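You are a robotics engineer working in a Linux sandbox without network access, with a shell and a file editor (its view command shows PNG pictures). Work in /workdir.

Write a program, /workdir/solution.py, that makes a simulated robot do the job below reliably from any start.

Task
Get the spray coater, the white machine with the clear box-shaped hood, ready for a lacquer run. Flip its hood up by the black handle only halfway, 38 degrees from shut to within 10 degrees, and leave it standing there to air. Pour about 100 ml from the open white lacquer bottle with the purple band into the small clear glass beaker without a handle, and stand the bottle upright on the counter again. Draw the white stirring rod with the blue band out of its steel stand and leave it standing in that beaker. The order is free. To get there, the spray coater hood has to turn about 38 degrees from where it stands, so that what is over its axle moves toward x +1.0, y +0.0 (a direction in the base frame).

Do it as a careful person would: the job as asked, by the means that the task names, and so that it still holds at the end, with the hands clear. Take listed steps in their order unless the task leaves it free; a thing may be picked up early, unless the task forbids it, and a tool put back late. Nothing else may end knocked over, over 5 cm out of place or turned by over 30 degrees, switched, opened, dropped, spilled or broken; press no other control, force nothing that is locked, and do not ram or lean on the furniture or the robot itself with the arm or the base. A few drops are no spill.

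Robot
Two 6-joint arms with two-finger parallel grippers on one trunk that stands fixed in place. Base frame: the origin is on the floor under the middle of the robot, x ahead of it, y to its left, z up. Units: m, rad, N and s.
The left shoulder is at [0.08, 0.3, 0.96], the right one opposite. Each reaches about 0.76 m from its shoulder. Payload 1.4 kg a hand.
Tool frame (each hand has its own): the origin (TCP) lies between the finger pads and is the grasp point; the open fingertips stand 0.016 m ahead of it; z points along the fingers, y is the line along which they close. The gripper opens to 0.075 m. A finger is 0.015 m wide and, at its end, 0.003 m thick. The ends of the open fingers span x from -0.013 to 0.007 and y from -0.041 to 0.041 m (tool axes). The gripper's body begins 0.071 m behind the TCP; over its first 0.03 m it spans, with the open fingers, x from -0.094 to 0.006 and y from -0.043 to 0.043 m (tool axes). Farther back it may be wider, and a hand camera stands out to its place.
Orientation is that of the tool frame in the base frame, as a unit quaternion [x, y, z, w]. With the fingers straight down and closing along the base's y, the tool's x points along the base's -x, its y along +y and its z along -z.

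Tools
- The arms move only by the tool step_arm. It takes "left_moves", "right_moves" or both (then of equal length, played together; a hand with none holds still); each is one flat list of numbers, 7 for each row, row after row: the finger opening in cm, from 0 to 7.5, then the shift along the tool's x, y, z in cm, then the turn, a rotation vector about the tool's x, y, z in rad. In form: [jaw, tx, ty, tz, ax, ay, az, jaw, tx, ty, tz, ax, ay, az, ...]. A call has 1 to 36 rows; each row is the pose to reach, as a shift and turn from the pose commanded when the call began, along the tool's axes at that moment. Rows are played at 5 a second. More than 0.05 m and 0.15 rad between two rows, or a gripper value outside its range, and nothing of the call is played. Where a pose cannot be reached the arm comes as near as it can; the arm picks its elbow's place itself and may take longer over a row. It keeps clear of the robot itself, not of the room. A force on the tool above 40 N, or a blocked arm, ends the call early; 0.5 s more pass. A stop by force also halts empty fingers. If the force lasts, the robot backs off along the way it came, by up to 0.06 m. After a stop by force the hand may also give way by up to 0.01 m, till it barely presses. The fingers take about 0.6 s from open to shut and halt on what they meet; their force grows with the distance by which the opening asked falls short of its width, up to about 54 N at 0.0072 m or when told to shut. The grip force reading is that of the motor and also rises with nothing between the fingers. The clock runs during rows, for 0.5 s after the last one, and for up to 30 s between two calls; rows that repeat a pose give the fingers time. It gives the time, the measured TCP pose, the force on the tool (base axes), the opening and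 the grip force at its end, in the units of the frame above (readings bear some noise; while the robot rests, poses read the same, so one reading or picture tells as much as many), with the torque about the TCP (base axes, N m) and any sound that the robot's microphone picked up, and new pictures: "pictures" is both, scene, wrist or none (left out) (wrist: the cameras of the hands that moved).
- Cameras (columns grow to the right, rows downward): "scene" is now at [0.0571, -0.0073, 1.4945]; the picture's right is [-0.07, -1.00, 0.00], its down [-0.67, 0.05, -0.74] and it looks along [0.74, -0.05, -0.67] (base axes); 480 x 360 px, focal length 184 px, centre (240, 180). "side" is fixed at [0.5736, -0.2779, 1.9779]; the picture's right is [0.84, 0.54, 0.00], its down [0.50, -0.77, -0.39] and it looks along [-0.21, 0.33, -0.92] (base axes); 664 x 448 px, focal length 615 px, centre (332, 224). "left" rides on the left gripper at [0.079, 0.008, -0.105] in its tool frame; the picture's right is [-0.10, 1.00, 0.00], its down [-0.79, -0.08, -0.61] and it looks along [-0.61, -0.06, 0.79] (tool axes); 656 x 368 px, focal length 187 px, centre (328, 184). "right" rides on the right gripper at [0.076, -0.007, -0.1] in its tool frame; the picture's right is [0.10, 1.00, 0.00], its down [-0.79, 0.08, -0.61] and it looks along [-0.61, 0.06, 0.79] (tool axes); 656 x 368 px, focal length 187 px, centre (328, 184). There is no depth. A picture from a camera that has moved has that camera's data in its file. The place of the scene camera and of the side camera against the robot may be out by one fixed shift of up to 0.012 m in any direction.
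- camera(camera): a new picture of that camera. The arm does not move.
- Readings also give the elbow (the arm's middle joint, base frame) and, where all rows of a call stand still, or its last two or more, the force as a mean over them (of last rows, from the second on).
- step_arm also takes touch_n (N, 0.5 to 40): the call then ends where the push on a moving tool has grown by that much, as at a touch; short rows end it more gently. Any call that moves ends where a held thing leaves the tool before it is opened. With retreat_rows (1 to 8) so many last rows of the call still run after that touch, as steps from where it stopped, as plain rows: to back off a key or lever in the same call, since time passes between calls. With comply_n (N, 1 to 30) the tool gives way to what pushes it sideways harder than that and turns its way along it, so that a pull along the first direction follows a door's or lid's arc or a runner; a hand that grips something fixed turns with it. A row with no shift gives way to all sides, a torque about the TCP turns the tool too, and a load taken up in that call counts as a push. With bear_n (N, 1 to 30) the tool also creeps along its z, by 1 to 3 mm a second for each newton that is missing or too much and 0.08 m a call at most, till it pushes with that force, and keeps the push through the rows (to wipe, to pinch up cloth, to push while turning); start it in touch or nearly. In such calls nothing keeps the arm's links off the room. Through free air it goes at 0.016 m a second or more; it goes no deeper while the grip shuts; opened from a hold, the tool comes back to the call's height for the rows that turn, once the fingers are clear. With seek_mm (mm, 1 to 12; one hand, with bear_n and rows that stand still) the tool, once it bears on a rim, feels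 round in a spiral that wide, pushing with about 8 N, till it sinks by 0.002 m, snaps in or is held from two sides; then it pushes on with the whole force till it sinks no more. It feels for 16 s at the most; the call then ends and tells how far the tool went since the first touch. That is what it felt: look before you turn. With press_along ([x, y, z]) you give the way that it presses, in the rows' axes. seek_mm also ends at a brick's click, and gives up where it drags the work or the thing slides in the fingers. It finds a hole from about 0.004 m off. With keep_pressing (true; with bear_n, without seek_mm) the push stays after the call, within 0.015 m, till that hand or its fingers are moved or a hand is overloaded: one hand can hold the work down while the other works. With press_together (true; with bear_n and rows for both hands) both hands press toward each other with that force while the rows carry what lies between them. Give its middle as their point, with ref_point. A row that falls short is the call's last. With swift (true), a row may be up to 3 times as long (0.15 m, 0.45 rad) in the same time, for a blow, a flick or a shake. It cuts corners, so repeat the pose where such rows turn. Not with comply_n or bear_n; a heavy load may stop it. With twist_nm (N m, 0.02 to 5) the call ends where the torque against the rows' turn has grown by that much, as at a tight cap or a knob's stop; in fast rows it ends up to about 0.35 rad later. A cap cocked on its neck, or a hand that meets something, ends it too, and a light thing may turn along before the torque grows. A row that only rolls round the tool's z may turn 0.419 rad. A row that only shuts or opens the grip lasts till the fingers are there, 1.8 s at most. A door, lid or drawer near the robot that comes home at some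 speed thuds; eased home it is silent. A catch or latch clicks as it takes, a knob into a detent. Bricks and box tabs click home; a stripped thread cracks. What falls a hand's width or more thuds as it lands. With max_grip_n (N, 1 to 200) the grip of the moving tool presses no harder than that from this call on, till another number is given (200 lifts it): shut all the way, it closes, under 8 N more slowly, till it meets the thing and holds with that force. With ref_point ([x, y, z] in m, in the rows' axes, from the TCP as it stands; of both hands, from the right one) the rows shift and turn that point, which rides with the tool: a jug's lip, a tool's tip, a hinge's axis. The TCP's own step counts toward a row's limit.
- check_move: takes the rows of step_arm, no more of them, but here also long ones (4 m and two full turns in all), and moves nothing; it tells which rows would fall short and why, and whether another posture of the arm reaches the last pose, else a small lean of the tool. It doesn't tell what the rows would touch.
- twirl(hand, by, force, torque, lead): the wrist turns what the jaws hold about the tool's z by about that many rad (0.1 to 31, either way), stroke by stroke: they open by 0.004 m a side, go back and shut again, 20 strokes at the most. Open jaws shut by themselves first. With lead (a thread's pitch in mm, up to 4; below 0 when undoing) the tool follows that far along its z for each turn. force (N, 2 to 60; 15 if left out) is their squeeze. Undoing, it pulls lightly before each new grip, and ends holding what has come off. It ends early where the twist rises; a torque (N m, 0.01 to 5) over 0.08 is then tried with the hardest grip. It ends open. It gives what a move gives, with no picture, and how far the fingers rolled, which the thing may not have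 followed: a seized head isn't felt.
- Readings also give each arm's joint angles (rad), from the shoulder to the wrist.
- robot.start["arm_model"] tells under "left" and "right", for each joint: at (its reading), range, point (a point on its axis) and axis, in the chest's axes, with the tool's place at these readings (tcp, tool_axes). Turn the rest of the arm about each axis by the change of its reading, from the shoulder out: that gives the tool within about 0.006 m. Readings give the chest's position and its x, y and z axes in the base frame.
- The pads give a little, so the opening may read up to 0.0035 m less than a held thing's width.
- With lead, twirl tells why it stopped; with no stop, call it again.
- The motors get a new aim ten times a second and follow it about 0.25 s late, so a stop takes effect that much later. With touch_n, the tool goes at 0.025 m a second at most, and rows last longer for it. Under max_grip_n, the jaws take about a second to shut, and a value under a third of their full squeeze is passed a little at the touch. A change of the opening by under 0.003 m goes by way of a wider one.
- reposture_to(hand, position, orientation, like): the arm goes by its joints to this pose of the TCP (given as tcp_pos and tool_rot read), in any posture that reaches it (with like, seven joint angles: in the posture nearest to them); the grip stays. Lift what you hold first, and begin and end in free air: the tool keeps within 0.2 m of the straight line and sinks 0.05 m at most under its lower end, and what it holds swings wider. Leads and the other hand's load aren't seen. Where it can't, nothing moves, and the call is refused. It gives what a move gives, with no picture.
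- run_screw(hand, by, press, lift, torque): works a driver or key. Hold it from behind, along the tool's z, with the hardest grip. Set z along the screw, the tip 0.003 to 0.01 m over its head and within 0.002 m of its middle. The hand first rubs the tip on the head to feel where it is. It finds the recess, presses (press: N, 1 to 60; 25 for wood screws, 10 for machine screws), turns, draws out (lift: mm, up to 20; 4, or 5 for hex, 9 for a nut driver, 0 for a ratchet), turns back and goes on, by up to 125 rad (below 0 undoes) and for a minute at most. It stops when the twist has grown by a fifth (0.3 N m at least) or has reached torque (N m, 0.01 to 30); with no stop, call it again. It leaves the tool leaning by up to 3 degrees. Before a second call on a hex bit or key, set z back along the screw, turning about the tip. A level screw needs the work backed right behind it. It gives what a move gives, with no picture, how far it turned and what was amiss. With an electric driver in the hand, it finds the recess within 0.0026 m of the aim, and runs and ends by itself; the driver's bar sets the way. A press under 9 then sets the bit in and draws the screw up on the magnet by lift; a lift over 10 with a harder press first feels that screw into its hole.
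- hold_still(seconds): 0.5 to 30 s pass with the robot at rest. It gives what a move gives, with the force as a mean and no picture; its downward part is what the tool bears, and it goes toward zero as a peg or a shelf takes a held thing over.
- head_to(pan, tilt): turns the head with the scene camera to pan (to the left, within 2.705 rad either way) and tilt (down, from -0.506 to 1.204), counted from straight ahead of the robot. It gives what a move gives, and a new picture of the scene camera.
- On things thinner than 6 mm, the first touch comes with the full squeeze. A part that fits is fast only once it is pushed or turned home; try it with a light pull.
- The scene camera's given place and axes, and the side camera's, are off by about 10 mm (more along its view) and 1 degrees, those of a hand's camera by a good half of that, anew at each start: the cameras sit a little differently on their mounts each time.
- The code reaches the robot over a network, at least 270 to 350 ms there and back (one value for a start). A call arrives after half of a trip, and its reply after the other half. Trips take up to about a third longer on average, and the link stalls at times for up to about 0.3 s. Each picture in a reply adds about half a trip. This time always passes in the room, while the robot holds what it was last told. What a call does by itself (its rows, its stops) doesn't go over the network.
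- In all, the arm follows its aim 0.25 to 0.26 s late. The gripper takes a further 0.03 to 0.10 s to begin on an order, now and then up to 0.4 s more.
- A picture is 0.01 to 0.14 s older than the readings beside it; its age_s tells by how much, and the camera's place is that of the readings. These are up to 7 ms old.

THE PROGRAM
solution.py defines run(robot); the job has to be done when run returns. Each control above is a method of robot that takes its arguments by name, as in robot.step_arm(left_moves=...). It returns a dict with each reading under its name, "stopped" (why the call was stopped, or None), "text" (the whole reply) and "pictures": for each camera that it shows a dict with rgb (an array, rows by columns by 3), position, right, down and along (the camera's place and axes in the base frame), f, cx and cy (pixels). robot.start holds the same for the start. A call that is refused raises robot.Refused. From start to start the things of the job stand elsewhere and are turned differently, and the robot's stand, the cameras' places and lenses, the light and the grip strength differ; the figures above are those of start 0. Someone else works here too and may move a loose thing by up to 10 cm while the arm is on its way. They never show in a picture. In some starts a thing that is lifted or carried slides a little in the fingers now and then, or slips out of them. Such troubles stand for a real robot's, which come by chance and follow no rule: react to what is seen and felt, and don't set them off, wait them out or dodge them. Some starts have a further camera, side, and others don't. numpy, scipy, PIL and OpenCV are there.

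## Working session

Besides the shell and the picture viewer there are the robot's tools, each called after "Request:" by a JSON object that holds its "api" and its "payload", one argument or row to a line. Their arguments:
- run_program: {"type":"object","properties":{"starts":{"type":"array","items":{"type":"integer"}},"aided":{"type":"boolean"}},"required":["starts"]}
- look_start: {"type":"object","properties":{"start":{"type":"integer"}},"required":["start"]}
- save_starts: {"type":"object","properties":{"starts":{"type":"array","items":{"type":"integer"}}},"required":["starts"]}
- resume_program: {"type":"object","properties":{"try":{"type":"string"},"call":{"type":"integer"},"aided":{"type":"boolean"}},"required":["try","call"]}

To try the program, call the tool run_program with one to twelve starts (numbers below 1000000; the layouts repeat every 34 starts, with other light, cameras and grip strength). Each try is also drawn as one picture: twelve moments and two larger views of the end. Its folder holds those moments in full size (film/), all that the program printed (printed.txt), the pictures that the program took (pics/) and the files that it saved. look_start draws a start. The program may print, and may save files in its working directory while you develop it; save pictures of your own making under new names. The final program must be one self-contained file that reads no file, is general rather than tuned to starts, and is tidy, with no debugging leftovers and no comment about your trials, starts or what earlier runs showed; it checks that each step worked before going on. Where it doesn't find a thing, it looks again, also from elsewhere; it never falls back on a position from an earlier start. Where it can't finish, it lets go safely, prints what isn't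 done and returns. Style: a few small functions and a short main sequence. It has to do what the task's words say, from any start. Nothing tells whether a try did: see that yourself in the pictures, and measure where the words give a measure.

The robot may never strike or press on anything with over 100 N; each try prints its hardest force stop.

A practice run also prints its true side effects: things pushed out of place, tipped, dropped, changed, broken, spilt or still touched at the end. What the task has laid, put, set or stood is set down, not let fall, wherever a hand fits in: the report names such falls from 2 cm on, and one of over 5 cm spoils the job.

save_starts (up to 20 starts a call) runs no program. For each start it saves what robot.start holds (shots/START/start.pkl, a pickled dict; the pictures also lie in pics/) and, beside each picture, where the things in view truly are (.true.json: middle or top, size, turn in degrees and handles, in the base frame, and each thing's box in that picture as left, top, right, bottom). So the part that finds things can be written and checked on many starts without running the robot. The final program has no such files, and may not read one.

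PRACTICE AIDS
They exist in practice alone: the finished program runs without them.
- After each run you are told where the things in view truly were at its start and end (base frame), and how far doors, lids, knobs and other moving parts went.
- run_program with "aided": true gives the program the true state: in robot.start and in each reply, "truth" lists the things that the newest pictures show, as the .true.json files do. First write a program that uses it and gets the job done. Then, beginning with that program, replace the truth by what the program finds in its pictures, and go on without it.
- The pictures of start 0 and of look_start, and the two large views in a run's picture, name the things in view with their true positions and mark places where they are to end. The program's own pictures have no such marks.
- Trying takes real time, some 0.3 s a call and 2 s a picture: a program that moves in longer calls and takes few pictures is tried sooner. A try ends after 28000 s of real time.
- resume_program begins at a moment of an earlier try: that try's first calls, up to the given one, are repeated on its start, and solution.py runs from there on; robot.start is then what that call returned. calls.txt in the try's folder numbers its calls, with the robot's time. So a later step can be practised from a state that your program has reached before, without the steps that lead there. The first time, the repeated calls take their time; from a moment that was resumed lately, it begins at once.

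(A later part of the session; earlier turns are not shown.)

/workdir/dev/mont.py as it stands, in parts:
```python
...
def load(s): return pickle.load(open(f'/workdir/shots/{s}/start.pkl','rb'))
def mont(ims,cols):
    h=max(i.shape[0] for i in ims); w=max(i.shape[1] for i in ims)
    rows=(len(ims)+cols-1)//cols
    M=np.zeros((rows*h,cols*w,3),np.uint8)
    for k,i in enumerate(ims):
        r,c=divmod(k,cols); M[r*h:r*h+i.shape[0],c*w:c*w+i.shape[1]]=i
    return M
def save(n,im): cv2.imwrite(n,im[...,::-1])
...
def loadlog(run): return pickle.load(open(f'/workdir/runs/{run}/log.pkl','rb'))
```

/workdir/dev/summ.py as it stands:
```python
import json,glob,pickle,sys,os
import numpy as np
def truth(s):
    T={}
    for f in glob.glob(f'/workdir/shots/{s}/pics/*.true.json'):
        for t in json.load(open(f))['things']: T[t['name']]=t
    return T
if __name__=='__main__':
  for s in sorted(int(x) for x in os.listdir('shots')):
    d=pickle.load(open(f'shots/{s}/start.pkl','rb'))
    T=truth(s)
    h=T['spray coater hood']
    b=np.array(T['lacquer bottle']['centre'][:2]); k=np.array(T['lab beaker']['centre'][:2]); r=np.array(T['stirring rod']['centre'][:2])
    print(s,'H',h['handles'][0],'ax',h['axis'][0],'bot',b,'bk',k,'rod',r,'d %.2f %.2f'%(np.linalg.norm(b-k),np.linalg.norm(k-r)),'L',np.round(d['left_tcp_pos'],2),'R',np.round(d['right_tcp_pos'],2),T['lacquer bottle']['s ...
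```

```bash
cd /workdir/dev; cat s/f_steps.py; cat devlog.py
```

```text
def unfold(bench):
    """Lifts the hands from beside the counter, so that the head sees all of it."""
    bench.head_view()
    for hand in bench.hands:
        hand.move((np.array([0.26, hand.p[1], 1.0]), tool(0, 85)), pace=0.04, loose=True)


def hood_pose(hand, angle, shut, raised, roll):
    """A hand on the near half of the handle. Its azimuth and pitch change with the angle, so as to stay in reach."""
    azimuth, pitch = shut + np.subtract(raised, shut) * angle / HOOD_ANGLE
    return hand.bench.handle(angle) + 0.018 * hand.sign * Y, turn(Y, pitch) @ tool(azimuth * hand.sign, 0, roll)


def hood_margins(hand, *posture):
    way = [hood_pose(hand, angle, *posture) for angle in np.linspace(hand.bench.hood, HOOD_ANGLE + 2, 5)]
    return hand.margins([backed(way[0], distance) for distance in (0.11, 0.07, 0.03)] + way, jaw=0.035, skip=["hood"])


def swing_hood(hand, *posture):
    """Turns the hood in strokes. Each ends with the hand just bearing it, and the readings then tell its angle."""
    bench, hinge = hand.bench, hand.bench.places["coater"] + HINGE

    def bearing():
        x, _, z = hand.pose[0] - hinge
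        return np.degrees(np.arctan2(z, -x))

    def aims(angles, push):
        p, R = map(np.array, zip(*[hood_pose(hand, angle, *posture) for angle in angles]))
        return list(zip(*hand.arm.strain(p - hand.shift, hand.twist.T @ R, push * unit(np.cross(Y, p - hinge)))))

    hand.shift = hood_pose(hand, bench.hood, *posture)[0] - hand.p
    zero, drag = bearing() - bench.hood, HOOD_DRAG
    for _ in range(4):
        stroke = np.clip(HOOD_ANGLE + 1 - bench.hood, -15, 15)
        angles = bench.hood + stroke * np.array([0, 0.25, 0.5, 0.75, 1, 1, 1, 1])
        way = aims(angles, HOOD_WEIGHT + np.sign(stroke) * drag) + aims(angles[-1:], HOOD_WEIGHT)
        hand.play(between([hand.aim] + way, 0.012, 0.04))
        bench.hood = bearing() - zero
        note("hood", bench.hood.round(1), "aim", angles[-1].round(1), "drag", drag)  #DEV
        if abs(HOOD_ANGLE - bench.hood) < 3 or hand.opening < 0.005:
            return
        drag += 1.5 * (np.sign(stroke) * (angles[-1] - bench.hood) > 2)


def raise_hood(bench):
    """raise the hood halfway"""
    bench.survey("hood")
    if abs(bench.hood - HOOD_ANGLE) < 5:
        return
    shut, raised = product((0, 12), (0, 12, 24)), product((-25, -12), (-10, -18))
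    hand, *posture = best(product(bench.hands, shut, raised, (90, -90)), hood_margins, "reach the handle")
    hand.jaw, grasp = 0.035, hood_pose(hand, bench.hood, *posture)
    hand.travel(backed(grasp, 0.11))
    for distance in (0.055, 0.004):
        hand.look()
        hand.move(backed(grasp, distance), pace=0.012)
    try:
        hand.set_jaw(0, force=35)
        if not 0.005 < hand.opening < 0.02:
            raise Trouble("the fingers missed the handle")
        swing_hood(hand, *posture)
    finally:
        hand.set_jaw(0.032)
        p, R = hand.pose
        away = unit(R[:, 2] * (-1, -1, 0)) + 0.15 * Z
        hand.move((p + 0.004 * Z, R), (p + 0.004 * Z + 0.08 * away, R), pace=0.007, loose=True)
    bench.survey("hood")
    if abs(bench.hood - HOOD_ANGLE) > 5:
        raise Trouble(f"the hood stands at {bench.hood:.0f} degrees")


def pour_pose(bench, grip, tilt, azimuth, side):
    """The bottle tips sideways from the hand, and its lip comes over the beaker as it does."""
    toward, tilts = azimuth + 82 * side, (0, 30, 45, 60, 72, 88)
    along = np.interp(tilt, tilts, (-0.1, -0.06, -0.03, -0.015, -0.012, -0.012))
    above = np.interp(tilt, tilts, (0.14, 0.12, 0.105, 0.085, 0.071, 0.065))
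    lip = bench.places["beaker"] + along * heading(toward) + (BEAKER_H + above) * Z
    lean = turn(heading(toward + 90), tilt)
    return grip.pose(lip - lean @ (BOTTLE_H * Z + NECK_R * heading(toward)), azimuth, lean)


def reach_margins(hand, grip, place, azimuth, rise=0.06):
    """For the way in to a standing thing, and up with it."""
    grasp = grip.pose(place, azimuth)
    way = [backed(grasp, d) for d in (0.13, 0.09, 0.05, 0.02, 0)] + [grip.pose(place + rise * Z, azimuth)]
    return hand.margins(way, jaw=OPEN, skip=[grip.name])


def take(hand, grip, azimuth, jaw, stops, lift=0.0):
    """Closes in on a standing thing, looking at it from each stop, and grips it."""
    def grasp():
        return grip.pose(hand.bench.places[grip.name] + lift * Z, azimuth)

    hand.jaw = jaw
    hand.travel(backed(grasp(), stops[0]))
    for stop in (*stops[1:], 0):
        hand.find(grip.name, hand.look())
        hand.move(backed(grasp(), stop), pace=0.012)
    hand.set_jaw(0)
    hand.picture()  #DEV
    if abs(hand.opening - grip.jaw) > 0.006:
        hand.let_go(jaw)
        raise Trouble(f"the fingers missed the {grip.name}")
    hand.grip = grip


def pour_margins(hand, grip, *posture):
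    return hand.margins([pour_pose(hand.bench, grip, tilt, *posture) for tilt in (0, 30, 45, 60, 75, 90)], grip)


def pour_posture(hand, grip, purpose=None):
    return best(product([hand], [grip], range(-72, 73, 8), (1, -1)), pour_margins, purpose)[2:]


def pour(bench, hand):
    """Tips the bottle a little at a time while the hand's camera watches the lacquer rise."""
    posture, tilt, rise = pour_posture(hand, hand.grip, "pour"), 0, 0
    hand.travel(pour_pose(bench, hand.grip, 0, *posture))
    try:
        for tilt in (0, 30, 45):
            hand.move(pour_pose(bench, hand.grip, tilt, *posture))
        view = hand.look()
        hand.find("beaker", view)
        bench.level = lacquer_level(view, bench.places["beaker"])
        while bench.level + 0.1 * rise < LEVEL - 0.001:
            tilt += 5 if tilt < 60 else np.clip((LEVEL - bench.level - 0.5 * rise) / 0.006, 0.1, 2.5)
            if tilt > 100:
                raise Trouble("the bottle is empty")
            hand.move(pour_pose(bench, hand.grip, tilt, *posture), pace=0.012)
            view = hand.look(rest=6 if bench.level else 2, settle=False)
            if not bench.level:
                hand.find("beaker", view, 0.009)
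            rise = lacquer_level(view, bench.places["beaker"]) - bench.level
            note("tilt", round(tilt, 1), "level", round(1000 * (bench.level + rise), 1))  #DEV
            if rise < -0.008:
                raise Trouble("the lacquer in the beaker is no longer seen")
            bench.level += rise
    finally:
        for back in (65, 45, 30, 0):
            if back < tilt and hand.grip:
                hand.move(pour_pose(bench, hand.grip, back, *posture), pace=0.03)
                if back == 65: note("back", lacquer_level(hand.look(settle=False), bench.places["beaker"]))  #DEV


def clear_of_hood(bench, place):
    """The nearest place where the rising hood passes a bottle."""
    x, y, _ = place - bench.places["coater"]
    return place - max(x + 0.065, 0) * (abs(y) < 0.21 and bench.hood < 25) * X


def put_bottle(hand, azimuth):
    grip, place = hand.grip, clear_of_hood(hand.bench, hand.bench.places["bottle"])
    hand.bench.places["bottle"] = place
    hand.travel(grip.pose(place + 0.04 * Z, azimuth))
    hand.look(settle=False)
    for height in (0.025, 0.012):
        hand.move(grip.pose(place + height * Z, azimuth), pace=0.01)
    hand.move(grip.pose(place - 0.004 * Z, azimuth), pace=0.006, loose=True)
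    hand.let_go(OPEN)


def pour_lacquer(bench):
    """pour 100 ml of lacquer into the beaker and stand the bottle upright again"""
    bench.survey("bottle", "beaker")
    if bench.level > LEVEL - 0.005:
        return

    def reaching(hand, grip, azimuth):
        return reach_margins(hand, grip, bench.places["bottle"], azimuth)

    def margins(hand, grip, azimuth):
        return np.r_[reaching(hand, grip, azimuth), pour_margins(hand, grip, *pour_posture(hand, grip))] - 0.008 * (grip.pitch < 20)

    grips = Grip("bottle", 0.08, 20, 2 * BOTTLE_R), Grip("bottle", 0.1, 12, 2 * BOTTLE_R)
    plans = [best(product([hand], [grip], range(-70, 71, 10)), reaching) for hand in bench.hands for grip in grips]
    hand, grip, azimuth = best(plans, margins, "take the bottle and pour")
    take(hand, grip, azimuth, OPEN, (0.13, 0.06))
    errors = hand.shift, hand.twist
    try:
        for _ in range(2):
            hand.move(grip.pose(bench.places["bottle"] + 0.055 * Z, azimuth), pace=0.012)
        hand.look(settle=False)
        persist(pour, bench, hand)
    finally:
        if hand.grip:
            hand.shift, hand.twist = errors
            put_bottle(hand, azimuth)
    bench.survey("bottle")


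def dip_rod(bench, hand):
    """Looks at the beaker, lowers the rod into it with a lean toward the hand, and lets go."""
    grip = hand.grip

    def dipping(azimuth, lean):
        way = (0, 0.125), (0.0002, 0.08), (0.0007, 0.025), (0.0008, 0.002)
        return [grip.pose(bench.places["beaker"] + along * lean * heading(azimuth) + height * Z, azimuth,
                          turn(heading(azimuth + 90), -lean)) for along, height in way]

    def watching(azimuth, back, height):
        return grip.pose(bench.places["beaker"] - back * heading(azimuth) + height * Z, azimuth)

    def margins(azimuth, lean, *lookout):
        room = np.r_[hand.margins([watching(azimuth, *lookout)], grip), hand.margins(dipping(azimuth, lean), jaw=0.03, skip=["rod"])]
        return room - 0.0005 * (lean - 12) - 0.1 * (lookout[1] - 0.05)

    options = [(azimuth, lean, *lookout) for azimuth, lean, lookout in
               product(range(-60, 61, 15), (12, 22), ((0.1, 0.05), (0.13, 0.05), (0.19, 0.125)))]
    azimuth, lean, *lookout = best(options, margins, "put the rod into the beaker")
    hand.travel(watching(azimuth, *lookout))
    hand.find("beaker", hand.look())
    hand.travel(dipping(azimuth, lean)[0])
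    for pose in dipping(azimuth, lean):
        hand.move(pose, pace=0.012)
    hand.picture()  #DEV
    hand.let_go(0.03, away=0.11)
    bench.places["rod"] = bench.places["beaker"] - 0.075 * heading(azimuth)


def stand_rod(bench):
    """stand the stirring rod in the beaker"""
    bench.survey("rod", "beaker")
    grip = Grip("rod", 0.14, 38, 2 * ROD_R)
    hand, azimuth = best(product(bench.hands, range(-60, 61, 15)), lambda hand, azimuth: reach_margins(hand, grip, bench.places["rod"], azimuth, 0.11), "reach the rod")
    take(hand, grip, azimuth, 0.045, (0.13, 0.07), 0.008)
    foot = hand.pose[0] + hand.pose[1] @ grip.foot
    for height in (0.02, 0.05, 0.1):
        hand.move(grip.pose(foot + height * Z, azimuth), pace=0.01)
    persist(dip_rod, bench, hand)
    for view in (hand.look(), bench.survey("beaker")):
        beaker = bench.places["beaker"]
        score, top = search(partial(leaning_rod_score, view, beaker), beaker + 0.18 * Z, (0.09, 0.09, 0.021), 0.003)
        note("leaning", round(float(score), 2), 1000 * (top - beaker))  #DEV


def persist(step, bench, *others):
    """Tries a step up to four times, with a new look at the counter in between."""
    for _ in range(3):
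        try:
            return step(bench, *others)
        except Trouble as trouble:
            print(f"Trying again, as {trouble}.")
            note("TROUBLE", trouble)  #DEV
            if others and not others[0].grip:
                raise
            bench.survey()
    return step(bench, *others)


def run(robot):
    robot = Logged(robot)  #DEV
    bench = Bench(robot)
    unfold(bench)
    bench.survey()
    in_the_way = "bottle" in bench.places and (bench.places["bottle"] - clear_of_hood(bench, bench.places["bottle"]))[0] > 0.015
    for step in [pour_lacquer] * int(in_the_way) + [raise_hood, pour_lacquer, stand_rod, raise_hood]:
        try:
            persist(step, bench)
        except Trouble as trouble:
            print(f"Not done: {step.__doc__}, as {trouble}.")
    robot.dump()  #DEV


import pickle, sys, time, traceback
np.set_printoptions(precision=1, suppress=True, linewidth=200)
NOTES, LOG = [], []
def where():
    f = sys._getframe(2); names = []
    while f and f.f_code.co_name != 'run':
        if f.f_code.co_name not in ('play', 'call', '<lambda>'): names.append(f.f_code.co_name)
        f = f.f_back
    return '/'.join(names[::-1])
def note(*a): NOTES.append('      ' + ' '.join(str(x) for x in a))
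def trace(h, r):
    NOTES.append('%3d t%.0f %s %s p%s lag%s sag%s op%.1f %s' % (len(LOG), r['t'], where(), h.side[0], (1000 * h.p).round().astype(int), (1000 * h.lag[0]).round().astype(int), np.degrees(rotvec(h.lag[1])), 1000 * h.opening,
        (r['stopped'] or '') + ''.join(l for l in r['text'].split('\n') if 'as far as' in l or 'sound' in l or 'heard' in l)))
class Logged:
    def __init__(s, robot):
        s.robot = robot; s.start = robot.start; s.Refused = robot.Refused; LOG.append(('start', robot.start)); s.t0 = time.process_time()
    def __getattr__(s, n):
        def call(**k):
            try: r = getattr(s.robot, n)(**k)
            except Exception: s.dump(); raise
            LOG.append((where(), r)); return r
        return call
    def dump(s):
        pickle.dump(LOG, open('log.pkl', 'wb')); open('notes.txt', 'w').write('\n'.join(NOTES) + '\ncpu %.0f\n' % (time.process_time() - s.t0))
```

```bash
cd /workdir; ls runs | tail -8; cat dev/mont.py dev/ns.py dev/fake.py; grep -n -E "TROUBLE|find beaker|tilt|plan" runs/016_*1/notes.txt | head -70
```

```text
014_start26
015_start0
016_start1
016_start13
016_start16
016_start2
016_start5
016_start7
import pickle,sys,cv2,numpy as np
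def load(s): return pickle.load(open(f'/workdir/shots/{s}/start.pkl','rb'))
def mont(ims,cols):
    h=max(i.shape[0] for i in ims); w=max(i.shape[1] for i in ims)
    rows=(len(ims)+cols-1)//cols
    M=np.zeros((rows*h,cols*w,3),np.uint8)
    for k,i in enumerate(ims):
        r,c=divmod(k,cols); M[r*h:r*h+i.shape[0],c*w:c*w+i.shape[1]]=i
    return M
def save(n,im): cv2.imwrite(n,im[...,::-1])
def rd(p): return cv2.imread(p)[...,::-1]
def runmont(run,names,cols=3,out='/tmp/a.png',flip=True,scale=1):
    ims=[]
    for n in names:
        im=rd(f'/workdir/runs/{run}/pics/{n}.png')
        if flip and ('left' in n or 'right' in n): im=im[::-1,::-1]
        im=np.ascontiguousarray(cv2.resize(im,None,fx=scale,fy=scale,interpolation=cv2.INTER_CUBIC))
        cv2.putText(im,n,(4,14),0,0.5,(255,255,0),1); ims.append(im)
    save(out,mont(ims,cols))
def proj(c,P):
    d=np.asarray(P,float)-c['position']; z=d@c['along']
    return np.stack([c['cx']+c['f']*(d@c['right'])/z,c['cy']+c['f']*(d@c['down'])/z],-1)
def circle(c,r,n=48):
    a=np.linspace(0,2*np.pi,n+1); return np.array(c)+r*np.c_[np.cos(a),np.sin(a),0*a]
def poly(im,uv,s,col=(0,255,0),off=0.0):
    cv2.polylines(im,[np.round(((uv+off)*s-0.5)*16).astype(np.int32)],False,col,1,cv2.LINE_AA,4)
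def up(im,s): return np.ascontiguousarray(cv2.resize(im,None,fx=s,fy=s,interpolation=cv2.INTER_CUBIC))
def loadlog(run): return pickle.load(open(f'/workdir/runs/{run}/log.pkl','rb'))
import sys,re
# compact summary of the notes of runs
for run in sys.argv[1:]:
    print('==',run); out=[]; lv=[]
    for l in open(f'../runs/{run}/notes.txt'):
        l=l.rstrip()
        m=re.match(r'\s*(\d+) t\d+ (\S+)',l)
        if m:
            last=m[1]
            if 'stopped' in l or 'heard' in l or 'as far' in l: out.append('!'+last+' '+m[2][-30:]+l[l.index(' op'):][:60])
            continue
        w=l.split()
        if not w: continue
        if w[0]=='tilt': lv.append(f'{w[1]}:{w[3]}'); continue
        if w[0]=='back': out.append('LV '+' '.join(lv[-7:])+' back %.1f'%(1000*float(w[1]))); lv=[]
        elif w[0] in('hood','leaning','TROUBLE','cpu'): out.append(last+':'+' '.join(w)[:60])
        elif w[0]=='plan' and w[1]!='move': out.append(' '.join(w))
        elif w[0]=='find' and (not lv or float(w[2])<.42): out.append(last+':'+' '.join(w[1:]))
    print(' | '.join(out))
import sys,time,pickle
exec(open('/workdir/solution.py').read())
from mont import load
from summ import truth
class FR:
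    def __init__(s,st): s.start=st
def fake(n):
    st=load(n); T=truth(n)
    b=Bench.__new__(Bench); b.robot=FR(st); b.hood=0; b.hands=[]
    for side in('left','right'):
        h=Hand.__new__(Hand); h.bench=b; h.robot=b.robot; h.side=side; h.sign=1 if side=='left' else -1; h.arm=Arm(st,side); h.shift=np.zeros(3); h.twist=np.eye(3); h.jaw=OPEN; h.grip=None; h.read(st); h.aim=h.p,h.R; b.hands.append(h)
    f=lambda k: np.r_[T[k]['centre'][:2],.9]
    b.places=dict(coater=np.r_[T['spray coater hood']['handles'][0][:2],.9],bottle=f('lacquer bottle'),beaker=f('lab beaker'),rod=f('stirring rod'),stand=f('stirring rod'))
    return b
4:      plan move [] room 31
6:      plan move [] room 31
18:      plan reach the handle ['left', (12, 24), (-25, -10), 90] room 35
19:      plan move [] room 45
38:      plan move [] room 7
50:      plan take the bottle and pour ['right', 20, 10] room 21
51:      plan move [] room 48
70:      plan pour ['right', np.float64(19.782276037850288), 64, -1] room 21
71:      plan move [] room 35
80:      find beaker 0.38 [3.9 2.2 0. ]
85:      find beaker 0.42 [ 7.7  4.7 -4.5]
86:      tilt 50 level 0
91:      find beaker 0.34 [-3.2 -1.7  1.1]
96:      TROUBLE the beaker is no longer where it was
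101:      plan pour ['right', np.float64(20.550039483325595), 64, -1] room 21
102:      plan move [] room 34
111:      find beaker 0.39 [-8.6 -3.4  5.3]
116:      find beaker 0.37 [ 6.3  1.5 -4.9]
117:      tilt 50 level 0
122:      find beaker 0.38 [-7.1 -1.1  4.3]
123:      tilt 55 level 0
128:      find beaker 0.33 [ 3.   0.7 -2.4]
133:      TROUBLE the beaker is no longer where it was
138:      plan pour ['right', np.float64(20.561498639228212), 72, -1] room 21
139:      plan move [] room 31
148:      find beaker 0.26 [  3.4 -25.3  -3. ]
152:      TROUBLE the beaker is no longer where it was
157:      plan pour ['right', np.float64(20.423988768396818), 72, -1] room 21
158:      plan move [] room 30
167:      find beaker 0.23 [-21.6  16.7  -2.8]
171:      plan move [] room 22
182:      TROUBLE the beaker is no longer where it was
183:      plan move [] room 34
195:      plan take the bottle and pour ['right', 20, 10] room 21
196:      plan move [] room 48
215:      plan pour ['right', np.float64(19.56455207570058), 64, -1] room 20
216:      plan move [] room 34
225:      find beaker 0.44 [12.2  6.2 -4.5]
230:      find beaker 0.44 [-6.2 -2.2  4.1]
231:      tilt 50 level 0
236:      find beaker 0.46 [ 0.7  0.5 -0.2]
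237:      tilt 55 level 0
242:      find beaker 0.36 [ 1.5  0.9 -2.8]
243:      tilt 60 level 0
248:      find beaker 0.34 [-0.7  0.4  0.8]
249:      tilt 62.5 level 0
254:      find beaker 0.35 [ 1.1  0.1 -1.3]
255:      tilt 65.0 level 0
260:      find beaker 0.34 [-2.3 -1.5  1.9]
261:      tilt 67.5 level 0
266:      find beaker 0.32 [ 2.6  1.5 -1.9]
276:      TROUBLE the beaker is no longer where it was
281:      plan pour ['right', np.float64(20.55003948332561), 64, -1] room 20
282:      plan move [] room 34
291:      find beaker 0.43 [ 5.4  1.9 -2.4]
296:      find beaker 0.46 [-0.2  1.1 -0.2]
297:      tilt 50 level 0
302:      find beaker 0.37 [-2.4 -2.4  1.5]
303:      tilt 55 level 0
308:      find beaker 0.36 [-1.7  0.4  0.8]
309:      tilt 60 level 0
314:      find beaker 0.37 [-0.4  0.8 -0.6]
315:      tilt 62.5 level 0
320:      find beaker 0.37 [-0.4 -0.4  0. ]
321:      tilt 65.0 level 0
326:      find beaker 0.34 [0.4 0.  0.2]
327:      tilt 67.5 level 0
332:      find beaker 0.33 [0. 0. 0.]
342:      TROUBLE the beaker is no longer where it was
347:      plan pour ['right', np.float64(20.194805650344506), 64, -1] room 20
```

```bash
cd /workdir/dev; grep -n -B2 "find beaker" ../runs/016_start1/notes.txt | grep -E "t[0-9]+ " | cut -c1-110 | head -40; cat summ.py | head -30; tail -5 ../runs/016_start1/calls.txt; ls ../runs/016_start1
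```

```text
import json,glob,pickle,sys,os
import numpy as np
def truth(s):
    T={}
    for f in glob.glob(f'/workdir/shots/{s}/pics/*.true.json'):
        for t in json.load(open(f))['things']: T[t['name']]=t
    return T
if __name__=='__main__':
  for s in sorted(int(x) for x in os.listdir('shots')):
    d=pickle.load(open(f'shots/{s}/start.pkl','rb'))
    T=truth(s)
    h=T['spray coater hood']
    b=np.array(T['lacquer bottle']['centre'][:2]); k=np.array(T['lab beaker']['centre'][:2]); r=np.array(T['stirring rod']['centre'][:2])
    print(s,'H',h['handles'][0],'ax',h['axis'][0],'bot',b,'bk',k,'rod',r,'d %.2f %.2f'%(np.linalg.norm(b-k),np.linalg.norm(k-r)),'L',np.round(d['left_tcp_pos'],2),'R',np.round(d['right_tcp_pos'],2),T['lacquer bottle']['size'][1:],T['lab beaker']['size'][1:], d['pictures']['scene']['rgb'].shape[:2], round(d['pictures']['scene']['f']))
279 574.3 s step_arm
280 575.3 s step_arm
281 579.9 s step_arm
282 581.1 s head_to
283 585.5 s head_to
calls.txt
film
film.png
log.pkl
notes.txt
pics
printed.txt
solution.py
```

```bash
cd /workdir/dev; cat > t50.py <<'E'
import sys
from mont import *
run=sys.argv[1]; L=loadlog(run)
ims=[]
for i,(w,r) in enumerate(L):
    if 'pour/look' in w and r.get('pictures'):
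        ims.append((i,w,list(r['pictures'].values())[0]['rgb']))
print([i for i,_,_ in ims])
sel=[int(a) for a in sys.argv[2:]]
out=[]
for k in sel:
    i,w,im=ims[k]; im=np.ascontiguousarray(im[::-1,::-1]); cv2.putText(im,str(i),(4,14),0,0.5,(255,255,0),1); out.append(im)
save('/tmp/a.png',mont(out,2))
E
python3 t50.py 016_start1 0 2 7 8 12 16
```

```text
[36, 38, 40, 49, 51, 53, 55, 64, 72, 100, 102, 104, 106, 108, 110, 112, 114, 116, 125, 127, 129, 131, 133, 135, 137, 139, 141, 150, 152, 154, 156, 158, 167, 169, 171, 173, 175, 177, 179, 181, 183, 185, 214, 216, 218, 220, 222, 224, 226, 228, 230, 232, 234, 236, 238, 240, 242, 244]
```

View /tmp/a.png

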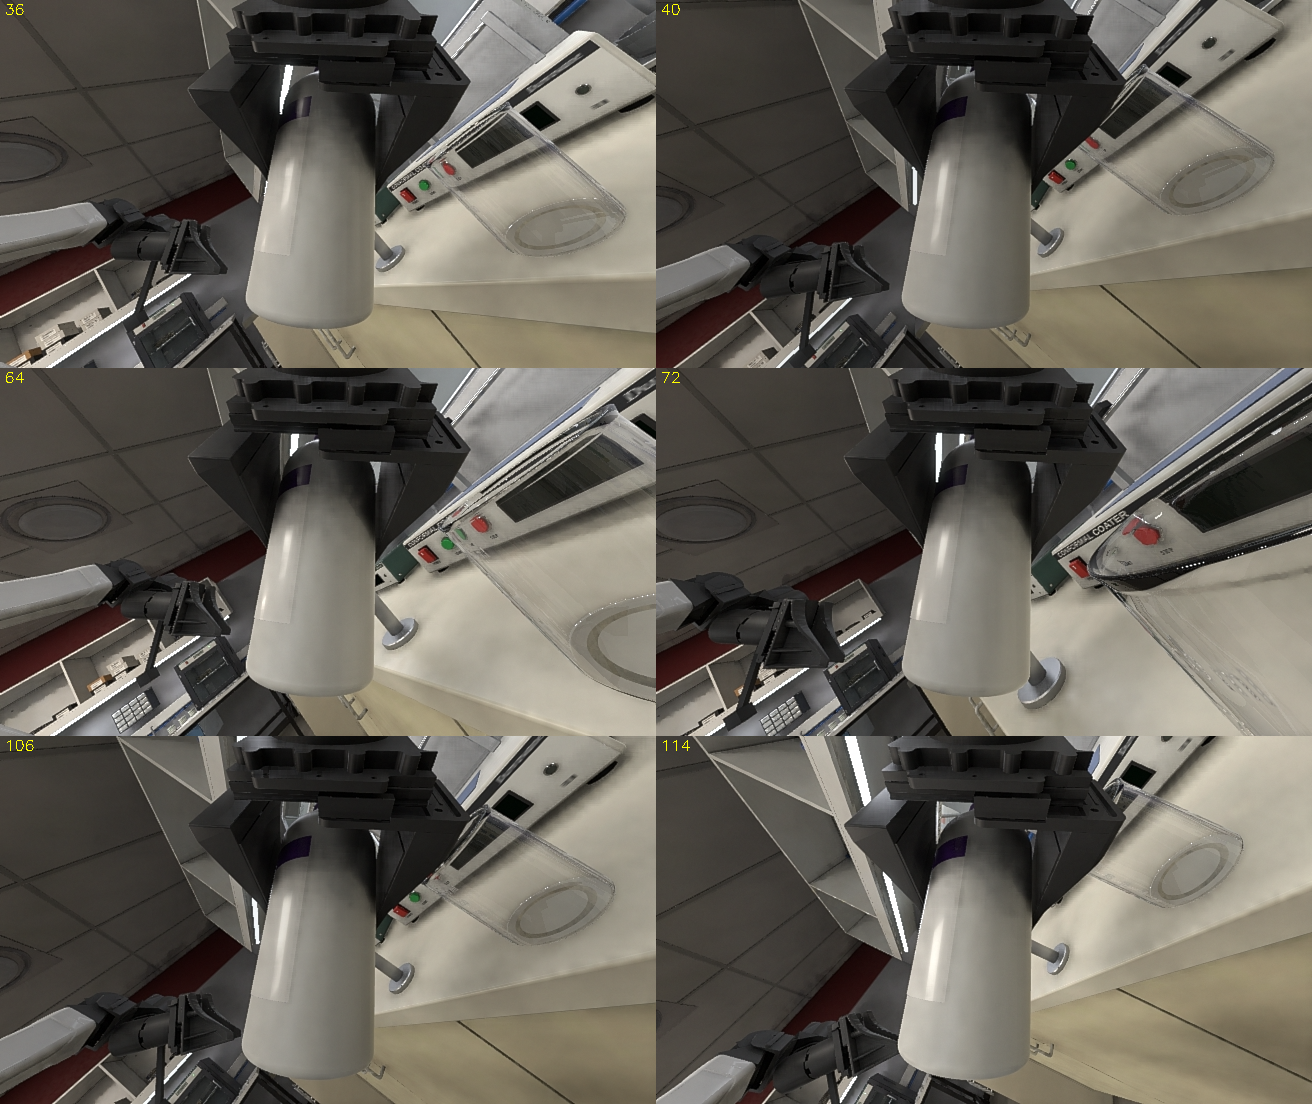

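```bash
cd /workdir/dev; sed -n 70,182p ../runs/016_start1/notes.txt | cut -c1-150
```

```text
      plan pour ['right', np.float64(19.782276037850288), 64, -1] room 21
      plan move [] room 35
 33 t97 persist/pour_lacquer/persist/pour/travel/move r p[ 345   14 1045] lag[ 9  8 34] sag[ 5.  -6.1  0.6] op69.4 
 34 t98 persist/pour_lacquer/persist/pour/move r p[ 342   16 1025] lag[ 9 10 36] sag[ 5.6 -5.4  0.7] op69.4 
 35 t100 persist/pour_lacquer/persist/pour/move r p[ 334   23 1032] lag[ 5  9 32] sag[ 4.5 -4.3  0.9] op69.4 
 36 t102 persist/pour_lacquer/persist/pour/move r p[ 341   22 1038] lag[ 3  7 28] sag[ 3.9 -3.5  1.3] op69.4 
 37 t103 persist/pour_lacquer/persist/pour/look/picture r p[ 341   22 1038] lag[ 3  7 28] sag[ 3.9 -3.5  1.3] op69.4 
      held 0.6 [72.9  0.  28.3] 20.1
      coater 0.38
      look right shift [ 5.9 -4.  -1.5] twist [0.3 0.6 1. ]
      find beaker 0.38 [3.9 2.2 0. ]
 38 t106 persist/pour_lacquer/persist/pour/move r p[ 339   23 1036] lag[ 3  6 27] sag[ 4.2 -3.   1.4] op69.4 
 39 t107 persist/pour_lacquer/persist/pour/look/picture r p[ 339   23 1036] lag[ 3  6 27] sag[ 4.2 -3.   1.4] op69.4 
      held 0.58 [72.9  0.  28.1] 20.1
      look right shift [ 5.9 -4.  -1.5] twist [0.3 0.6 1. ]
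      find beaker 0.42 [ 7.7  4.7 -4.5]
      tilt 50 level 0
 40 t109 persist/pour_lacquer/persist/pour/move r p[ 347   28 1033] lag[ 2  4 26] sag[ 3.8 -3.1  1.7] op69.4 
 41 t110 persist/pour_lacquer/persist/pour/look/picture r p[ 347   28 1033] lag[ 2  4 26] sag[ 3.8 -3.1  1.7] op69.4 
      held 0.57 [72.8  0.  28.7] 20.6
      look right shift [ 5.9 -4.  -1.5] twist [0.3 0.6 1. ]
      find beaker 0.34 [-3.2 -1.7  1.1]
      spot beaker 0.29 [458.6 182.  900. ]
 42 t112 persist/pour_lacquer/persist/pour/move r p[ 348   25 1025] lag[ 1  5 30] sag[ 3.9 -4.2  1.3] op69.4 
 43 t114 persist/pour_lacquer/persist/pour/move r p[ 336   28 1022] lag[ 3  6 31] sag[ 4.5 -4.9  0.9] op69.4 
 44 t116 persist/pour_lacquer/persist/pour/move r p[ 345   22 1012] lag[ 8 10 42] sag[ 5.4 -6.5  0.6] op69.4 
      TROUBLE the beaker is no longer where it was
      coater 0.67
      spot hood 0.84 38.1
      spot beaker 0.31 [511.8  29.8 900. ]
      spot rod 0.66 [454.1 180.  900. ]
      plan pour ['right', np.float64(20.550039483325595), 64, -1] room 21
      plan move [] room 34
 46 t120 persist/pour_lacquer/persist/pour/travel/move r p[ 346   23 1014] lag[11 12 50] sag[ 6.2 -7.3  0.5] op69.4 
 47 t121 persist/pour_lacquer/persist/pour/move r p[ 351   26 1025] lag[10 11 47] sag[ 5.7 -6.8  0.4] op69.4 
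 48 t124 persist/pour_lacquer/persist/pour/move r p[ 342   32 1037] lag[ 6  8 34] sag[ 4.8 -4.2  0.9] op69.4 
 49 t126 persist/pour_lacquer/persist/pour/move r p[ 349   29 1033] lag[ 4  6 30] sag[ 4.2 -3.8  1.6] op69.4 
 50 t127 persist/pour_lacquer/persist/pour/look/picture r p[ 349   29 1033] lag[ 4  6 30] sag[ 4.2 -3.7  1.6] op69.4 
      held 0.58 [72.9  0.  28.3] 20.1
      coater 0.38
      look right shift [ 5.6 -4.1 -0.7] twist [0.3 0.7 0.9]
      find beaker 0.39 [-8.6 -3.4  5.3]
 51 t130 persist/pour_lacquer/persist/pour/move r p[ 344   26 1037] lag[-2  3 28] sag[ 4.  -3.   1.7] op69.4 
 52 t131 persist/pour_lacquer/persist/pour/look/picture r p[ 344   26 1037] lag[-2  3 28] sag[ 4.  -3.2  1.7] op69.4 
      held 0.61 [72.7  0.  28.3] 20.0
      look right shift [ 5.6 -4.1 -0.7] twist [0.3 0.7 0.9]
      find beaker 0.37 [ 6.3  1.5 -4.9]
      tilt 50 level 0
 53 t133 persist/pour_lacquer/persist/pour/move r p[ 342   24 1040] lag[ 0  3 19] sag[ 3.1 -2.3  1.7] op69.4 
 54 t134 persist/pour_lacquer/persist/pour/look/picture r p[ 342   24 1040] lag[ 0  3 20] sag[ 3.1 -2.3  1.7] op69.4 
      held 0.56 [72.8  0.  28.2] 20.0
      look right shift [ 5.6 -4.1 -0.7] twist [0.3 0.7 0.9]
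      find beaker 0.38 [-7.1 -1.1  4.3]
      tilt 55 level 0
 55 t136 persist/pour_lacquer/persist/pour/move r p[ 338   23 1039] lag[-1  3 18] sag[ 3.1 -2.1  1.7] op69.4 
 56 t137 persist/pour_lacquer/persist/pour/look/picture r p[ 338   23 1039] lag[-1  3 18] sag[ 3.1 -2.1  1.7] op69.4 
      held 0.64 [72.5  0.  28.3] 20.6
      look right shift [ 5.6 -4.1 -0.7] twist [0.3 0.7 0.9]
      find beaker 0.33 [ 3.   0.7 -2.4]
      spot beaker 0.27 [456.6 181.8 900. ]
 57 t139 persist/pour_lacquer/persist/pour/move r p[ 338   22 1025] lag[-1  5 26] sag[ 3.3 -3.7  1.3] op69.4 
 58 t140 persist/pour_lacquer/persist/pour/move r p[ 326   24 1023] lag[ 1  7 30] sag[ 4.4 -4.5  0.9] op69.4 
 59 t142 persist/pour_lacquer/persist/pour/move r p[ 336   20 1014] lag[ 6  9 42] sag[ 5.6 -6.8  0.7] op69.4 
      TROUBLE the beaker is no longer where it was
      coater 0.67
      spot hood 0.84 38.3
      spot beaker 0.35 [500.4  28.7 900. ]
      spot rod 0.65 [454.6 181.2 900. ]
      plan pour ['right', np.float64(20.561498639228212), 72, -1] room 21
      plan move [] room 31
 61 t148 persist/pour_lacquer/persist/pour/travel/move r p[ 381   50 1026] lag[ 8 11 41] sag[ 4.9 -6.   1.3] op69.4 
 62 t149 persist/pour_lacquer/persist/pour/move r p[ 383   53 1028] lag[ 7 10 38] sag[ 4.8 -5.9  0.9] op69.4 
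 63 t151 persist/pour_lacquer/persist/pour/move r p[ 372   57 1036] lag[ 4  7 29] sag[ 4.2 -3.9  1.3] op69.4 
 64 t153 persist/pour_lacquer/persist/pour/move r p[ 382   55 1035] lag[ 2  4 26] sag[ 3.7 -2.5  1.8] op69.4 
 65 t154 persist/pour_lacquer/persist/pour/look/picture r p[ 382   55 1035] lag[ 2  4 27] sag[ 3.7 -2.5  1.8] op69.4 
      held 0.64 [72.7  0.  28.8] 20.4
      coater 0.3
      look right shift [ 5.6 -4.1 -0.7] twist [0.3 0.7 0.8]
      find beaker 0.26 [  3.4 -25.3  -3. ]
      spot beaker 0.23 [639.1  83.8 900. ]
 66 t157 persist/pour_lacquer/persist/pour/move r p[ 370   52 1024] lag[ 1  6 31] sag[ 4.1 -4.6  1.4] op69.4 
 67 t159 persist/pour_lacquer/persist/pour/move r p[ 378   48 1015] lag[ 6  9 41] sag[ 5.1 -6.6  1. ] op69.4 
      TROUBLE the beaker is no longer where it was
      coater 0.65
      spot hood 0.84 38.3
      spot beaker 0.43 [567.8  70.5 900. ]
      spot rod 0.67 [454.1 181.2 900. ]
      plan pour ['right', np.float64(20.423988768396818), 72, -1] room 21
      plan move [] room 30
 69 t166 persist/pour_lacquer/persist/pour/travel/move r p[ 444   91 1021] lag[12 11 46] sag[ 5.6 -6.9  0.8] op69.4 
 70 t167 persist/pour_lacquer/persist/pour/move r p[ 453   94 1028] lag[ 9  9 44] sag[ 5.2 -6.4  0.8] op69.4 
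 71 t170 persist/pour_lacquer/persist/pour/move r p[ 442   97 1038] lag[ 4  7 33] sag[ 4.2 -3.7  1.4] op69.4 
 72 t172 persist/pour_lacquer/persist/pour/move r p[ 450   97 1037] lag[ 0  3 29] sag[ 3.9 -2.4  1.6] op69.4 
 73 t173 persist/pour_lacquer/persist/pour/look/picture r p[ 450   97 1037] lag[ 0  3 29] sag[ 3.9 -2.4  1.6] op69.4 
      held 0.53 [72.8  0.  27. ] 19.1
      coater 0.23
      look right shift [ 5.6 -4.1 -0.7] twist [0.4 0.8 0.8]
      find beaker 0.23 [-21.6  16.7  -2.8]
      spot beaker 0.27 [606.8  74.8 900. ]
 74 t176 persist/pour_lacquer/persist/pour/move r p[ 438   93 1018] lag[-1  5 38] sag[ 4.5 -4.9  1.3] op69.4 
 75 t178 persist/pour_lacquer/persist/pour/move r p[ 445   90 1015] lag[ 4  8 48] sag[ 5.3 -7.   0.6] op69.4 
      plan move [] room 22
 76 t186 persist/pour_lacquer/put_bottle/travel/move r p[ 466 -139 1030] lag[12  5 37] sag[ 3.8 -7.  -0.6] op69.3 
 77 t186 persist/pour_lacquer/put_bottle/look/picture r p[ 466 -138 1029] lag[12  5 37] sag[ 3.8 -7.  -0.6] op69.3 
      held 0.68 [73.2  0.  26.9] 19.2
      look right shift [ 2.2 -4.1 -1.9] twist [ 1.  -0.   1.2]
 78 t188 persist/pour_lacquer/put_bottle/move r p[ 473 -141 1003] lag[13  4 38] sag[ 3.  -7.5 -0.7] op69.3 
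 79 t190 persist/pour_lacquer/put_bottle/move r p[ 474 -143  992] lag[13  5 37] sag[ 3.2 -7.2 -0.4] op69.3 
 80 t192 persist/pour_lacquer/put_bottle/move r p[ 475 -141  981] lag[ 0 -1 -6] sag[-0.1  0.6 -0.1] op69.3 
 81 t193 persist/pour_lacquer/put_bottle/let_go/move r p[ 475 -141  981] lag[0 0 0] sag[ 0. -0. -0.] op69.3 
 82 t195 persist/pour_lacquer/put_bottle/let_go/set_jaw r p[ 475 -141  981] lag[0 0 0] sag[0.  0.  0.2] op74.9 
 83 t198 persist/pour_lacquer/put_bottle/let_go/move r p[ 408 -153 1008] lag[-3  0 -3] sag[-0.1  0.5 -0.3] op74.9 
      TROUBLE the beaker is no longer where it was
```

```bash
cd /workdir/dev; cat > t51.py <<'E'
import sys,glob,os
from mont import *
for p in sorted(glob.glob('../runs/*/log.pkl')):
    run=p.split('/')[-2]
    try: L=loadlog(run)
    except Exception as e: print(run,e); continue
    try:
        n=sum(1 for w,r in L if 'pour/look' in w and r.get('pictures'))
        d=sum(1 for w,r in L if 'dip_rod/look' in w and r.get('pictures'))
        print(run,len(L),n,d,'truth' in L[0][1])
    except Exception as e: print(run,'old',e)
E
python3 t51.py; python3 - <<'E'
import pickle
L=pickle.load(open('/workdir/runs/016_start1/log.pkl','rb'))
r=L[36][1]; print(r.keys()); print(r['truth'])
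E
```

```text
003_start0 16 0 0 True
004_start0 66 0 0 True
005_start0 65 0 0 True
006_start102 8 0 0 True
006_start103 8 0 0 True
006_start104 8 0 0 True
006_start105 8 0 0 True
006_start106 8 0 0 True
006_start107 8 0 0 True
006_start108 8 0 0 True
006_start109 8 0 0 True
006_start110 8 0 0 True
006_start111 8 0 0 True
006_start112 8 0 0 True
006_start113 8 0 0 True
007_start0 100 18 0 True
008_start0 31 0 0 True
009_start0 110 15 0 True
010_start0 42 0 0 True
010_start26 24 0 0 True
013_start0 26 0 0 True
013_start26 23 0 0 True
013_start6 25 0 0 True
014_start0 26 0 0 True
014_start14 23 0 0 True
014_start26 23 0 0 True
015_start0 1 0 0 False
016_start1 284 58 1 True
016_start13 116 15 1 True
016_start16 104 15 1 True
016_start2 106 16 1 True
016_start5 104 15 1 True
016_start7 54 0 1 True
dict_keys(['stopped', 'text', 't', 'left_tcp_pos', 'left_tool_rot', 'left_force', 'left_mean force', 'left_moment', 'left_opening', 'left_finger_force', 'left_joint angles', 'left_elbow', 'right_tcp_pos', 'right_tool_rot', 'right_force', 'right_mean force', 'right_moment', 'right_opening', 'right_finger_force', 'right_joint angles', 'right_elbow', "right joints allow a turn about the tool's z of", 'chest position', 'chest axes', 'head pan, tilt', 'truth', 'pictures'])
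[{'name': 'spray coater hood', 'centre': [0.729, 0.07, 1.231], 'handles': [[0.609, 0.07, 1.306]], 'moves': 'turns', 'axis': [0.0, 1.0, 0.0], 'pivot': [0.903, 0.07, 1.168], 'now': 37.5, 'shut_open': [0.0, 75.0]}, {'name': 'lacquer bottle', 'centre': [0.344, 0.015, 1.048], 'size': [0.072, 0.072, 0.188], 'yaw': -155.0, 'tilt': 45, 'foot_top_z': [0.946, 1.15]}, {'name': 'lab beaker', 'centre': [0.444, -0.017, 0.947], 'size': [0.075, 0.071, 0.095], 'yaw': -127.0, 'tilt': 0, 'foot_top_z': [0.9, 0.995]}, {'name': 'wash counter', 'top': [0.5, -0.1, 0.9], 'size': [2.2, 0.17], 'yaw': -90.0}, {'name': 'stirring rod', 'centre': [0.445, 0.181, 1.008], 'size': [0.008, 0.008, 0.2], 'yaw': -180.0, 'tilt': 0, 'foot_top_z': [0.908, 1.108]}, {'name': 'stirring rod stand', 'centre': [0.445, 0.181, 0.937], 'size': [0.056, 0.056, 0.075], 'yaw': -180.0, 'tilt': 0, 'foot_top_z': [0.9, 0.975]}, {'name': 'spray coater stop button', 'centre': [0.604, 0.104, 0.946], 'handles': [[0.6, 0.104, 0.946]], 'moves': 'slides', 'axis': [1.0, 0.0, 0.0], 'now': -0.0, 'shut_open': [0.0, 0.003]}, {'name': 'spray coater start button', 'centre': [0.604, 0.154, 0.946], 'handles': [[0.6, 0.154, 0.946]], 'moves': 'slides', 'axis': [1.0, 0.0, 0.0], 'now': -0.0, 'shut_open': [0.0, 0.003]}, {'name': 'potting mould', 'centre': [0.5, 0.489, 0.925], 'size': [0.056, 0.056, 0.05], 'yaw': -90.0, 'tilt': 0, 'foot_top_z': [0.9, 0.95]}, {'name': 'spray coater power switch', 'centre': [0.603, 0.202, 0.946], 'handles': [[0.599, 0.202, 0.935]], 'moves': 'turns', 'axis': [0.0, 1.0, 0.0], 'pivot': [0.605, 0.202, 0.946], 'now': -7.0, 'shut_open': [-7.0, 7.0]}, {'name': 'lid', 'centre': [0.52, -0.26, 0.908], 'size': [0.034, 0.034, 0.016], 'yaw': -180.0, 'tilt': 0, 'foot_top_z': [0.9, 0.916]}, {'name': 'measuring jug', 'centre': [0.5, 0.649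, 0.972], 'size': [0.173, 0.12, 0.145], 'yaw': -90.0, 'tilt': 0, 'foot_top_z': [0.9, 1.045], 'handles': [[0.5, 0.569, 0.98]]}]
```

```bash
cd /workdir/dev; python3 - <<'E'
from summ import *
import collections
D=collections.defaultdict(list)
for s in range(34):
    T=truth(s); h=np.array(T['spray coater hood']['handles'][0])
    for k,t in T.items():
        if 'centre' in t: D[k].append((s,np.array(t['centre'])-h*(1,1,0),t.get('size')))
for k,v in D.items():
    a=np.array([x[1] for x in v]); print(k,len(v),a.min(0).round(3),a.max(0).round(3),v[0][2])
E
```

```text
spray coater hood 34 [0.141 0.    1.112] [0.141 0.    1.112] None
lacquer bottle 34 [-0.153 -0.263  0.994] [ 0.005 -0.089  0.994] [0.072, 0.072, 0.188]
lab beaker 34 [-0.17  -0.161  0.947] [-0.023  0.167  0.947] [0.075, 0.071, 0.095]
stirring rod 34 [-0.141  0.081  1.008] [-0.11   0.215  1.008] [0.008, 0.008, 0.2]
stirring rod stand 34 [-0.141  0.081  0.937] [-0.11   0.215  0.937] [0.056, 0.056, 0.075]
lid 33 [-0.066 -0.33   0.908] [-0.066 -0.33   0.908] [0.034, 0.034, 0.016]
potting mould 34 [-0.086  0.389  0.925] [-0.055  0.523  0.925] [0.056, 0.056, 0.05]
spray coater power switch 34 [0.017 0.132 0.946] [0.017 0.132 0.946] None
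spray coater start button 27 [0.018 0.084 0.946] [0.018 0.084 0.946] None
spray coater stop button 28 [0.018 0.034 0.946] [0.018 0.034 0.946] None
measuring jug 19 [-0.086  0.549  0.972] [-0.055  0.683  0.972] [0.173, 0.12, 0.145]
wash cupboard second door 33 [-0.176  0.295  0.493] [-0.176  0.295  0.493] None
vacuum chamber pump switch 24 [0.047 0.482 0.943] [0.047 0.482 0.943] None
wash cupboard third door 26 [-0.176 -0.195  0.493] [-0.176 -0.195  0.493] None
vacuum chamber power switch 16 [0.047 0.526 0.943] [0.047 0.526 0.943] None
ultraviolet curing box power switch 23 [ 0.127 -0.381  1.048] [ 0.127 -0.381  1.048] None
circuit board 14 [-0.086 -0.77   0.908] [-0.086 -0.77   0.908] [0.1, 0.07, 0.016]
ultraviolet curing box start button 6 [ 0.128 -0.428  1.048] [ 0.128 -0.428  1.048] None
ultraviolet curing box stop button 3 [ 0.128 -0.476  1.048] [ 0.128 -0.476  1.048] None
ultraviolet curing box drawer 3 [ 0.163 -0.49   0.951] [ 0.163 -0.49   0.951] None
vacuum chamber vent valve 1 [0.158 0.295 1.035] [0.158 0.295 1.035] None
```

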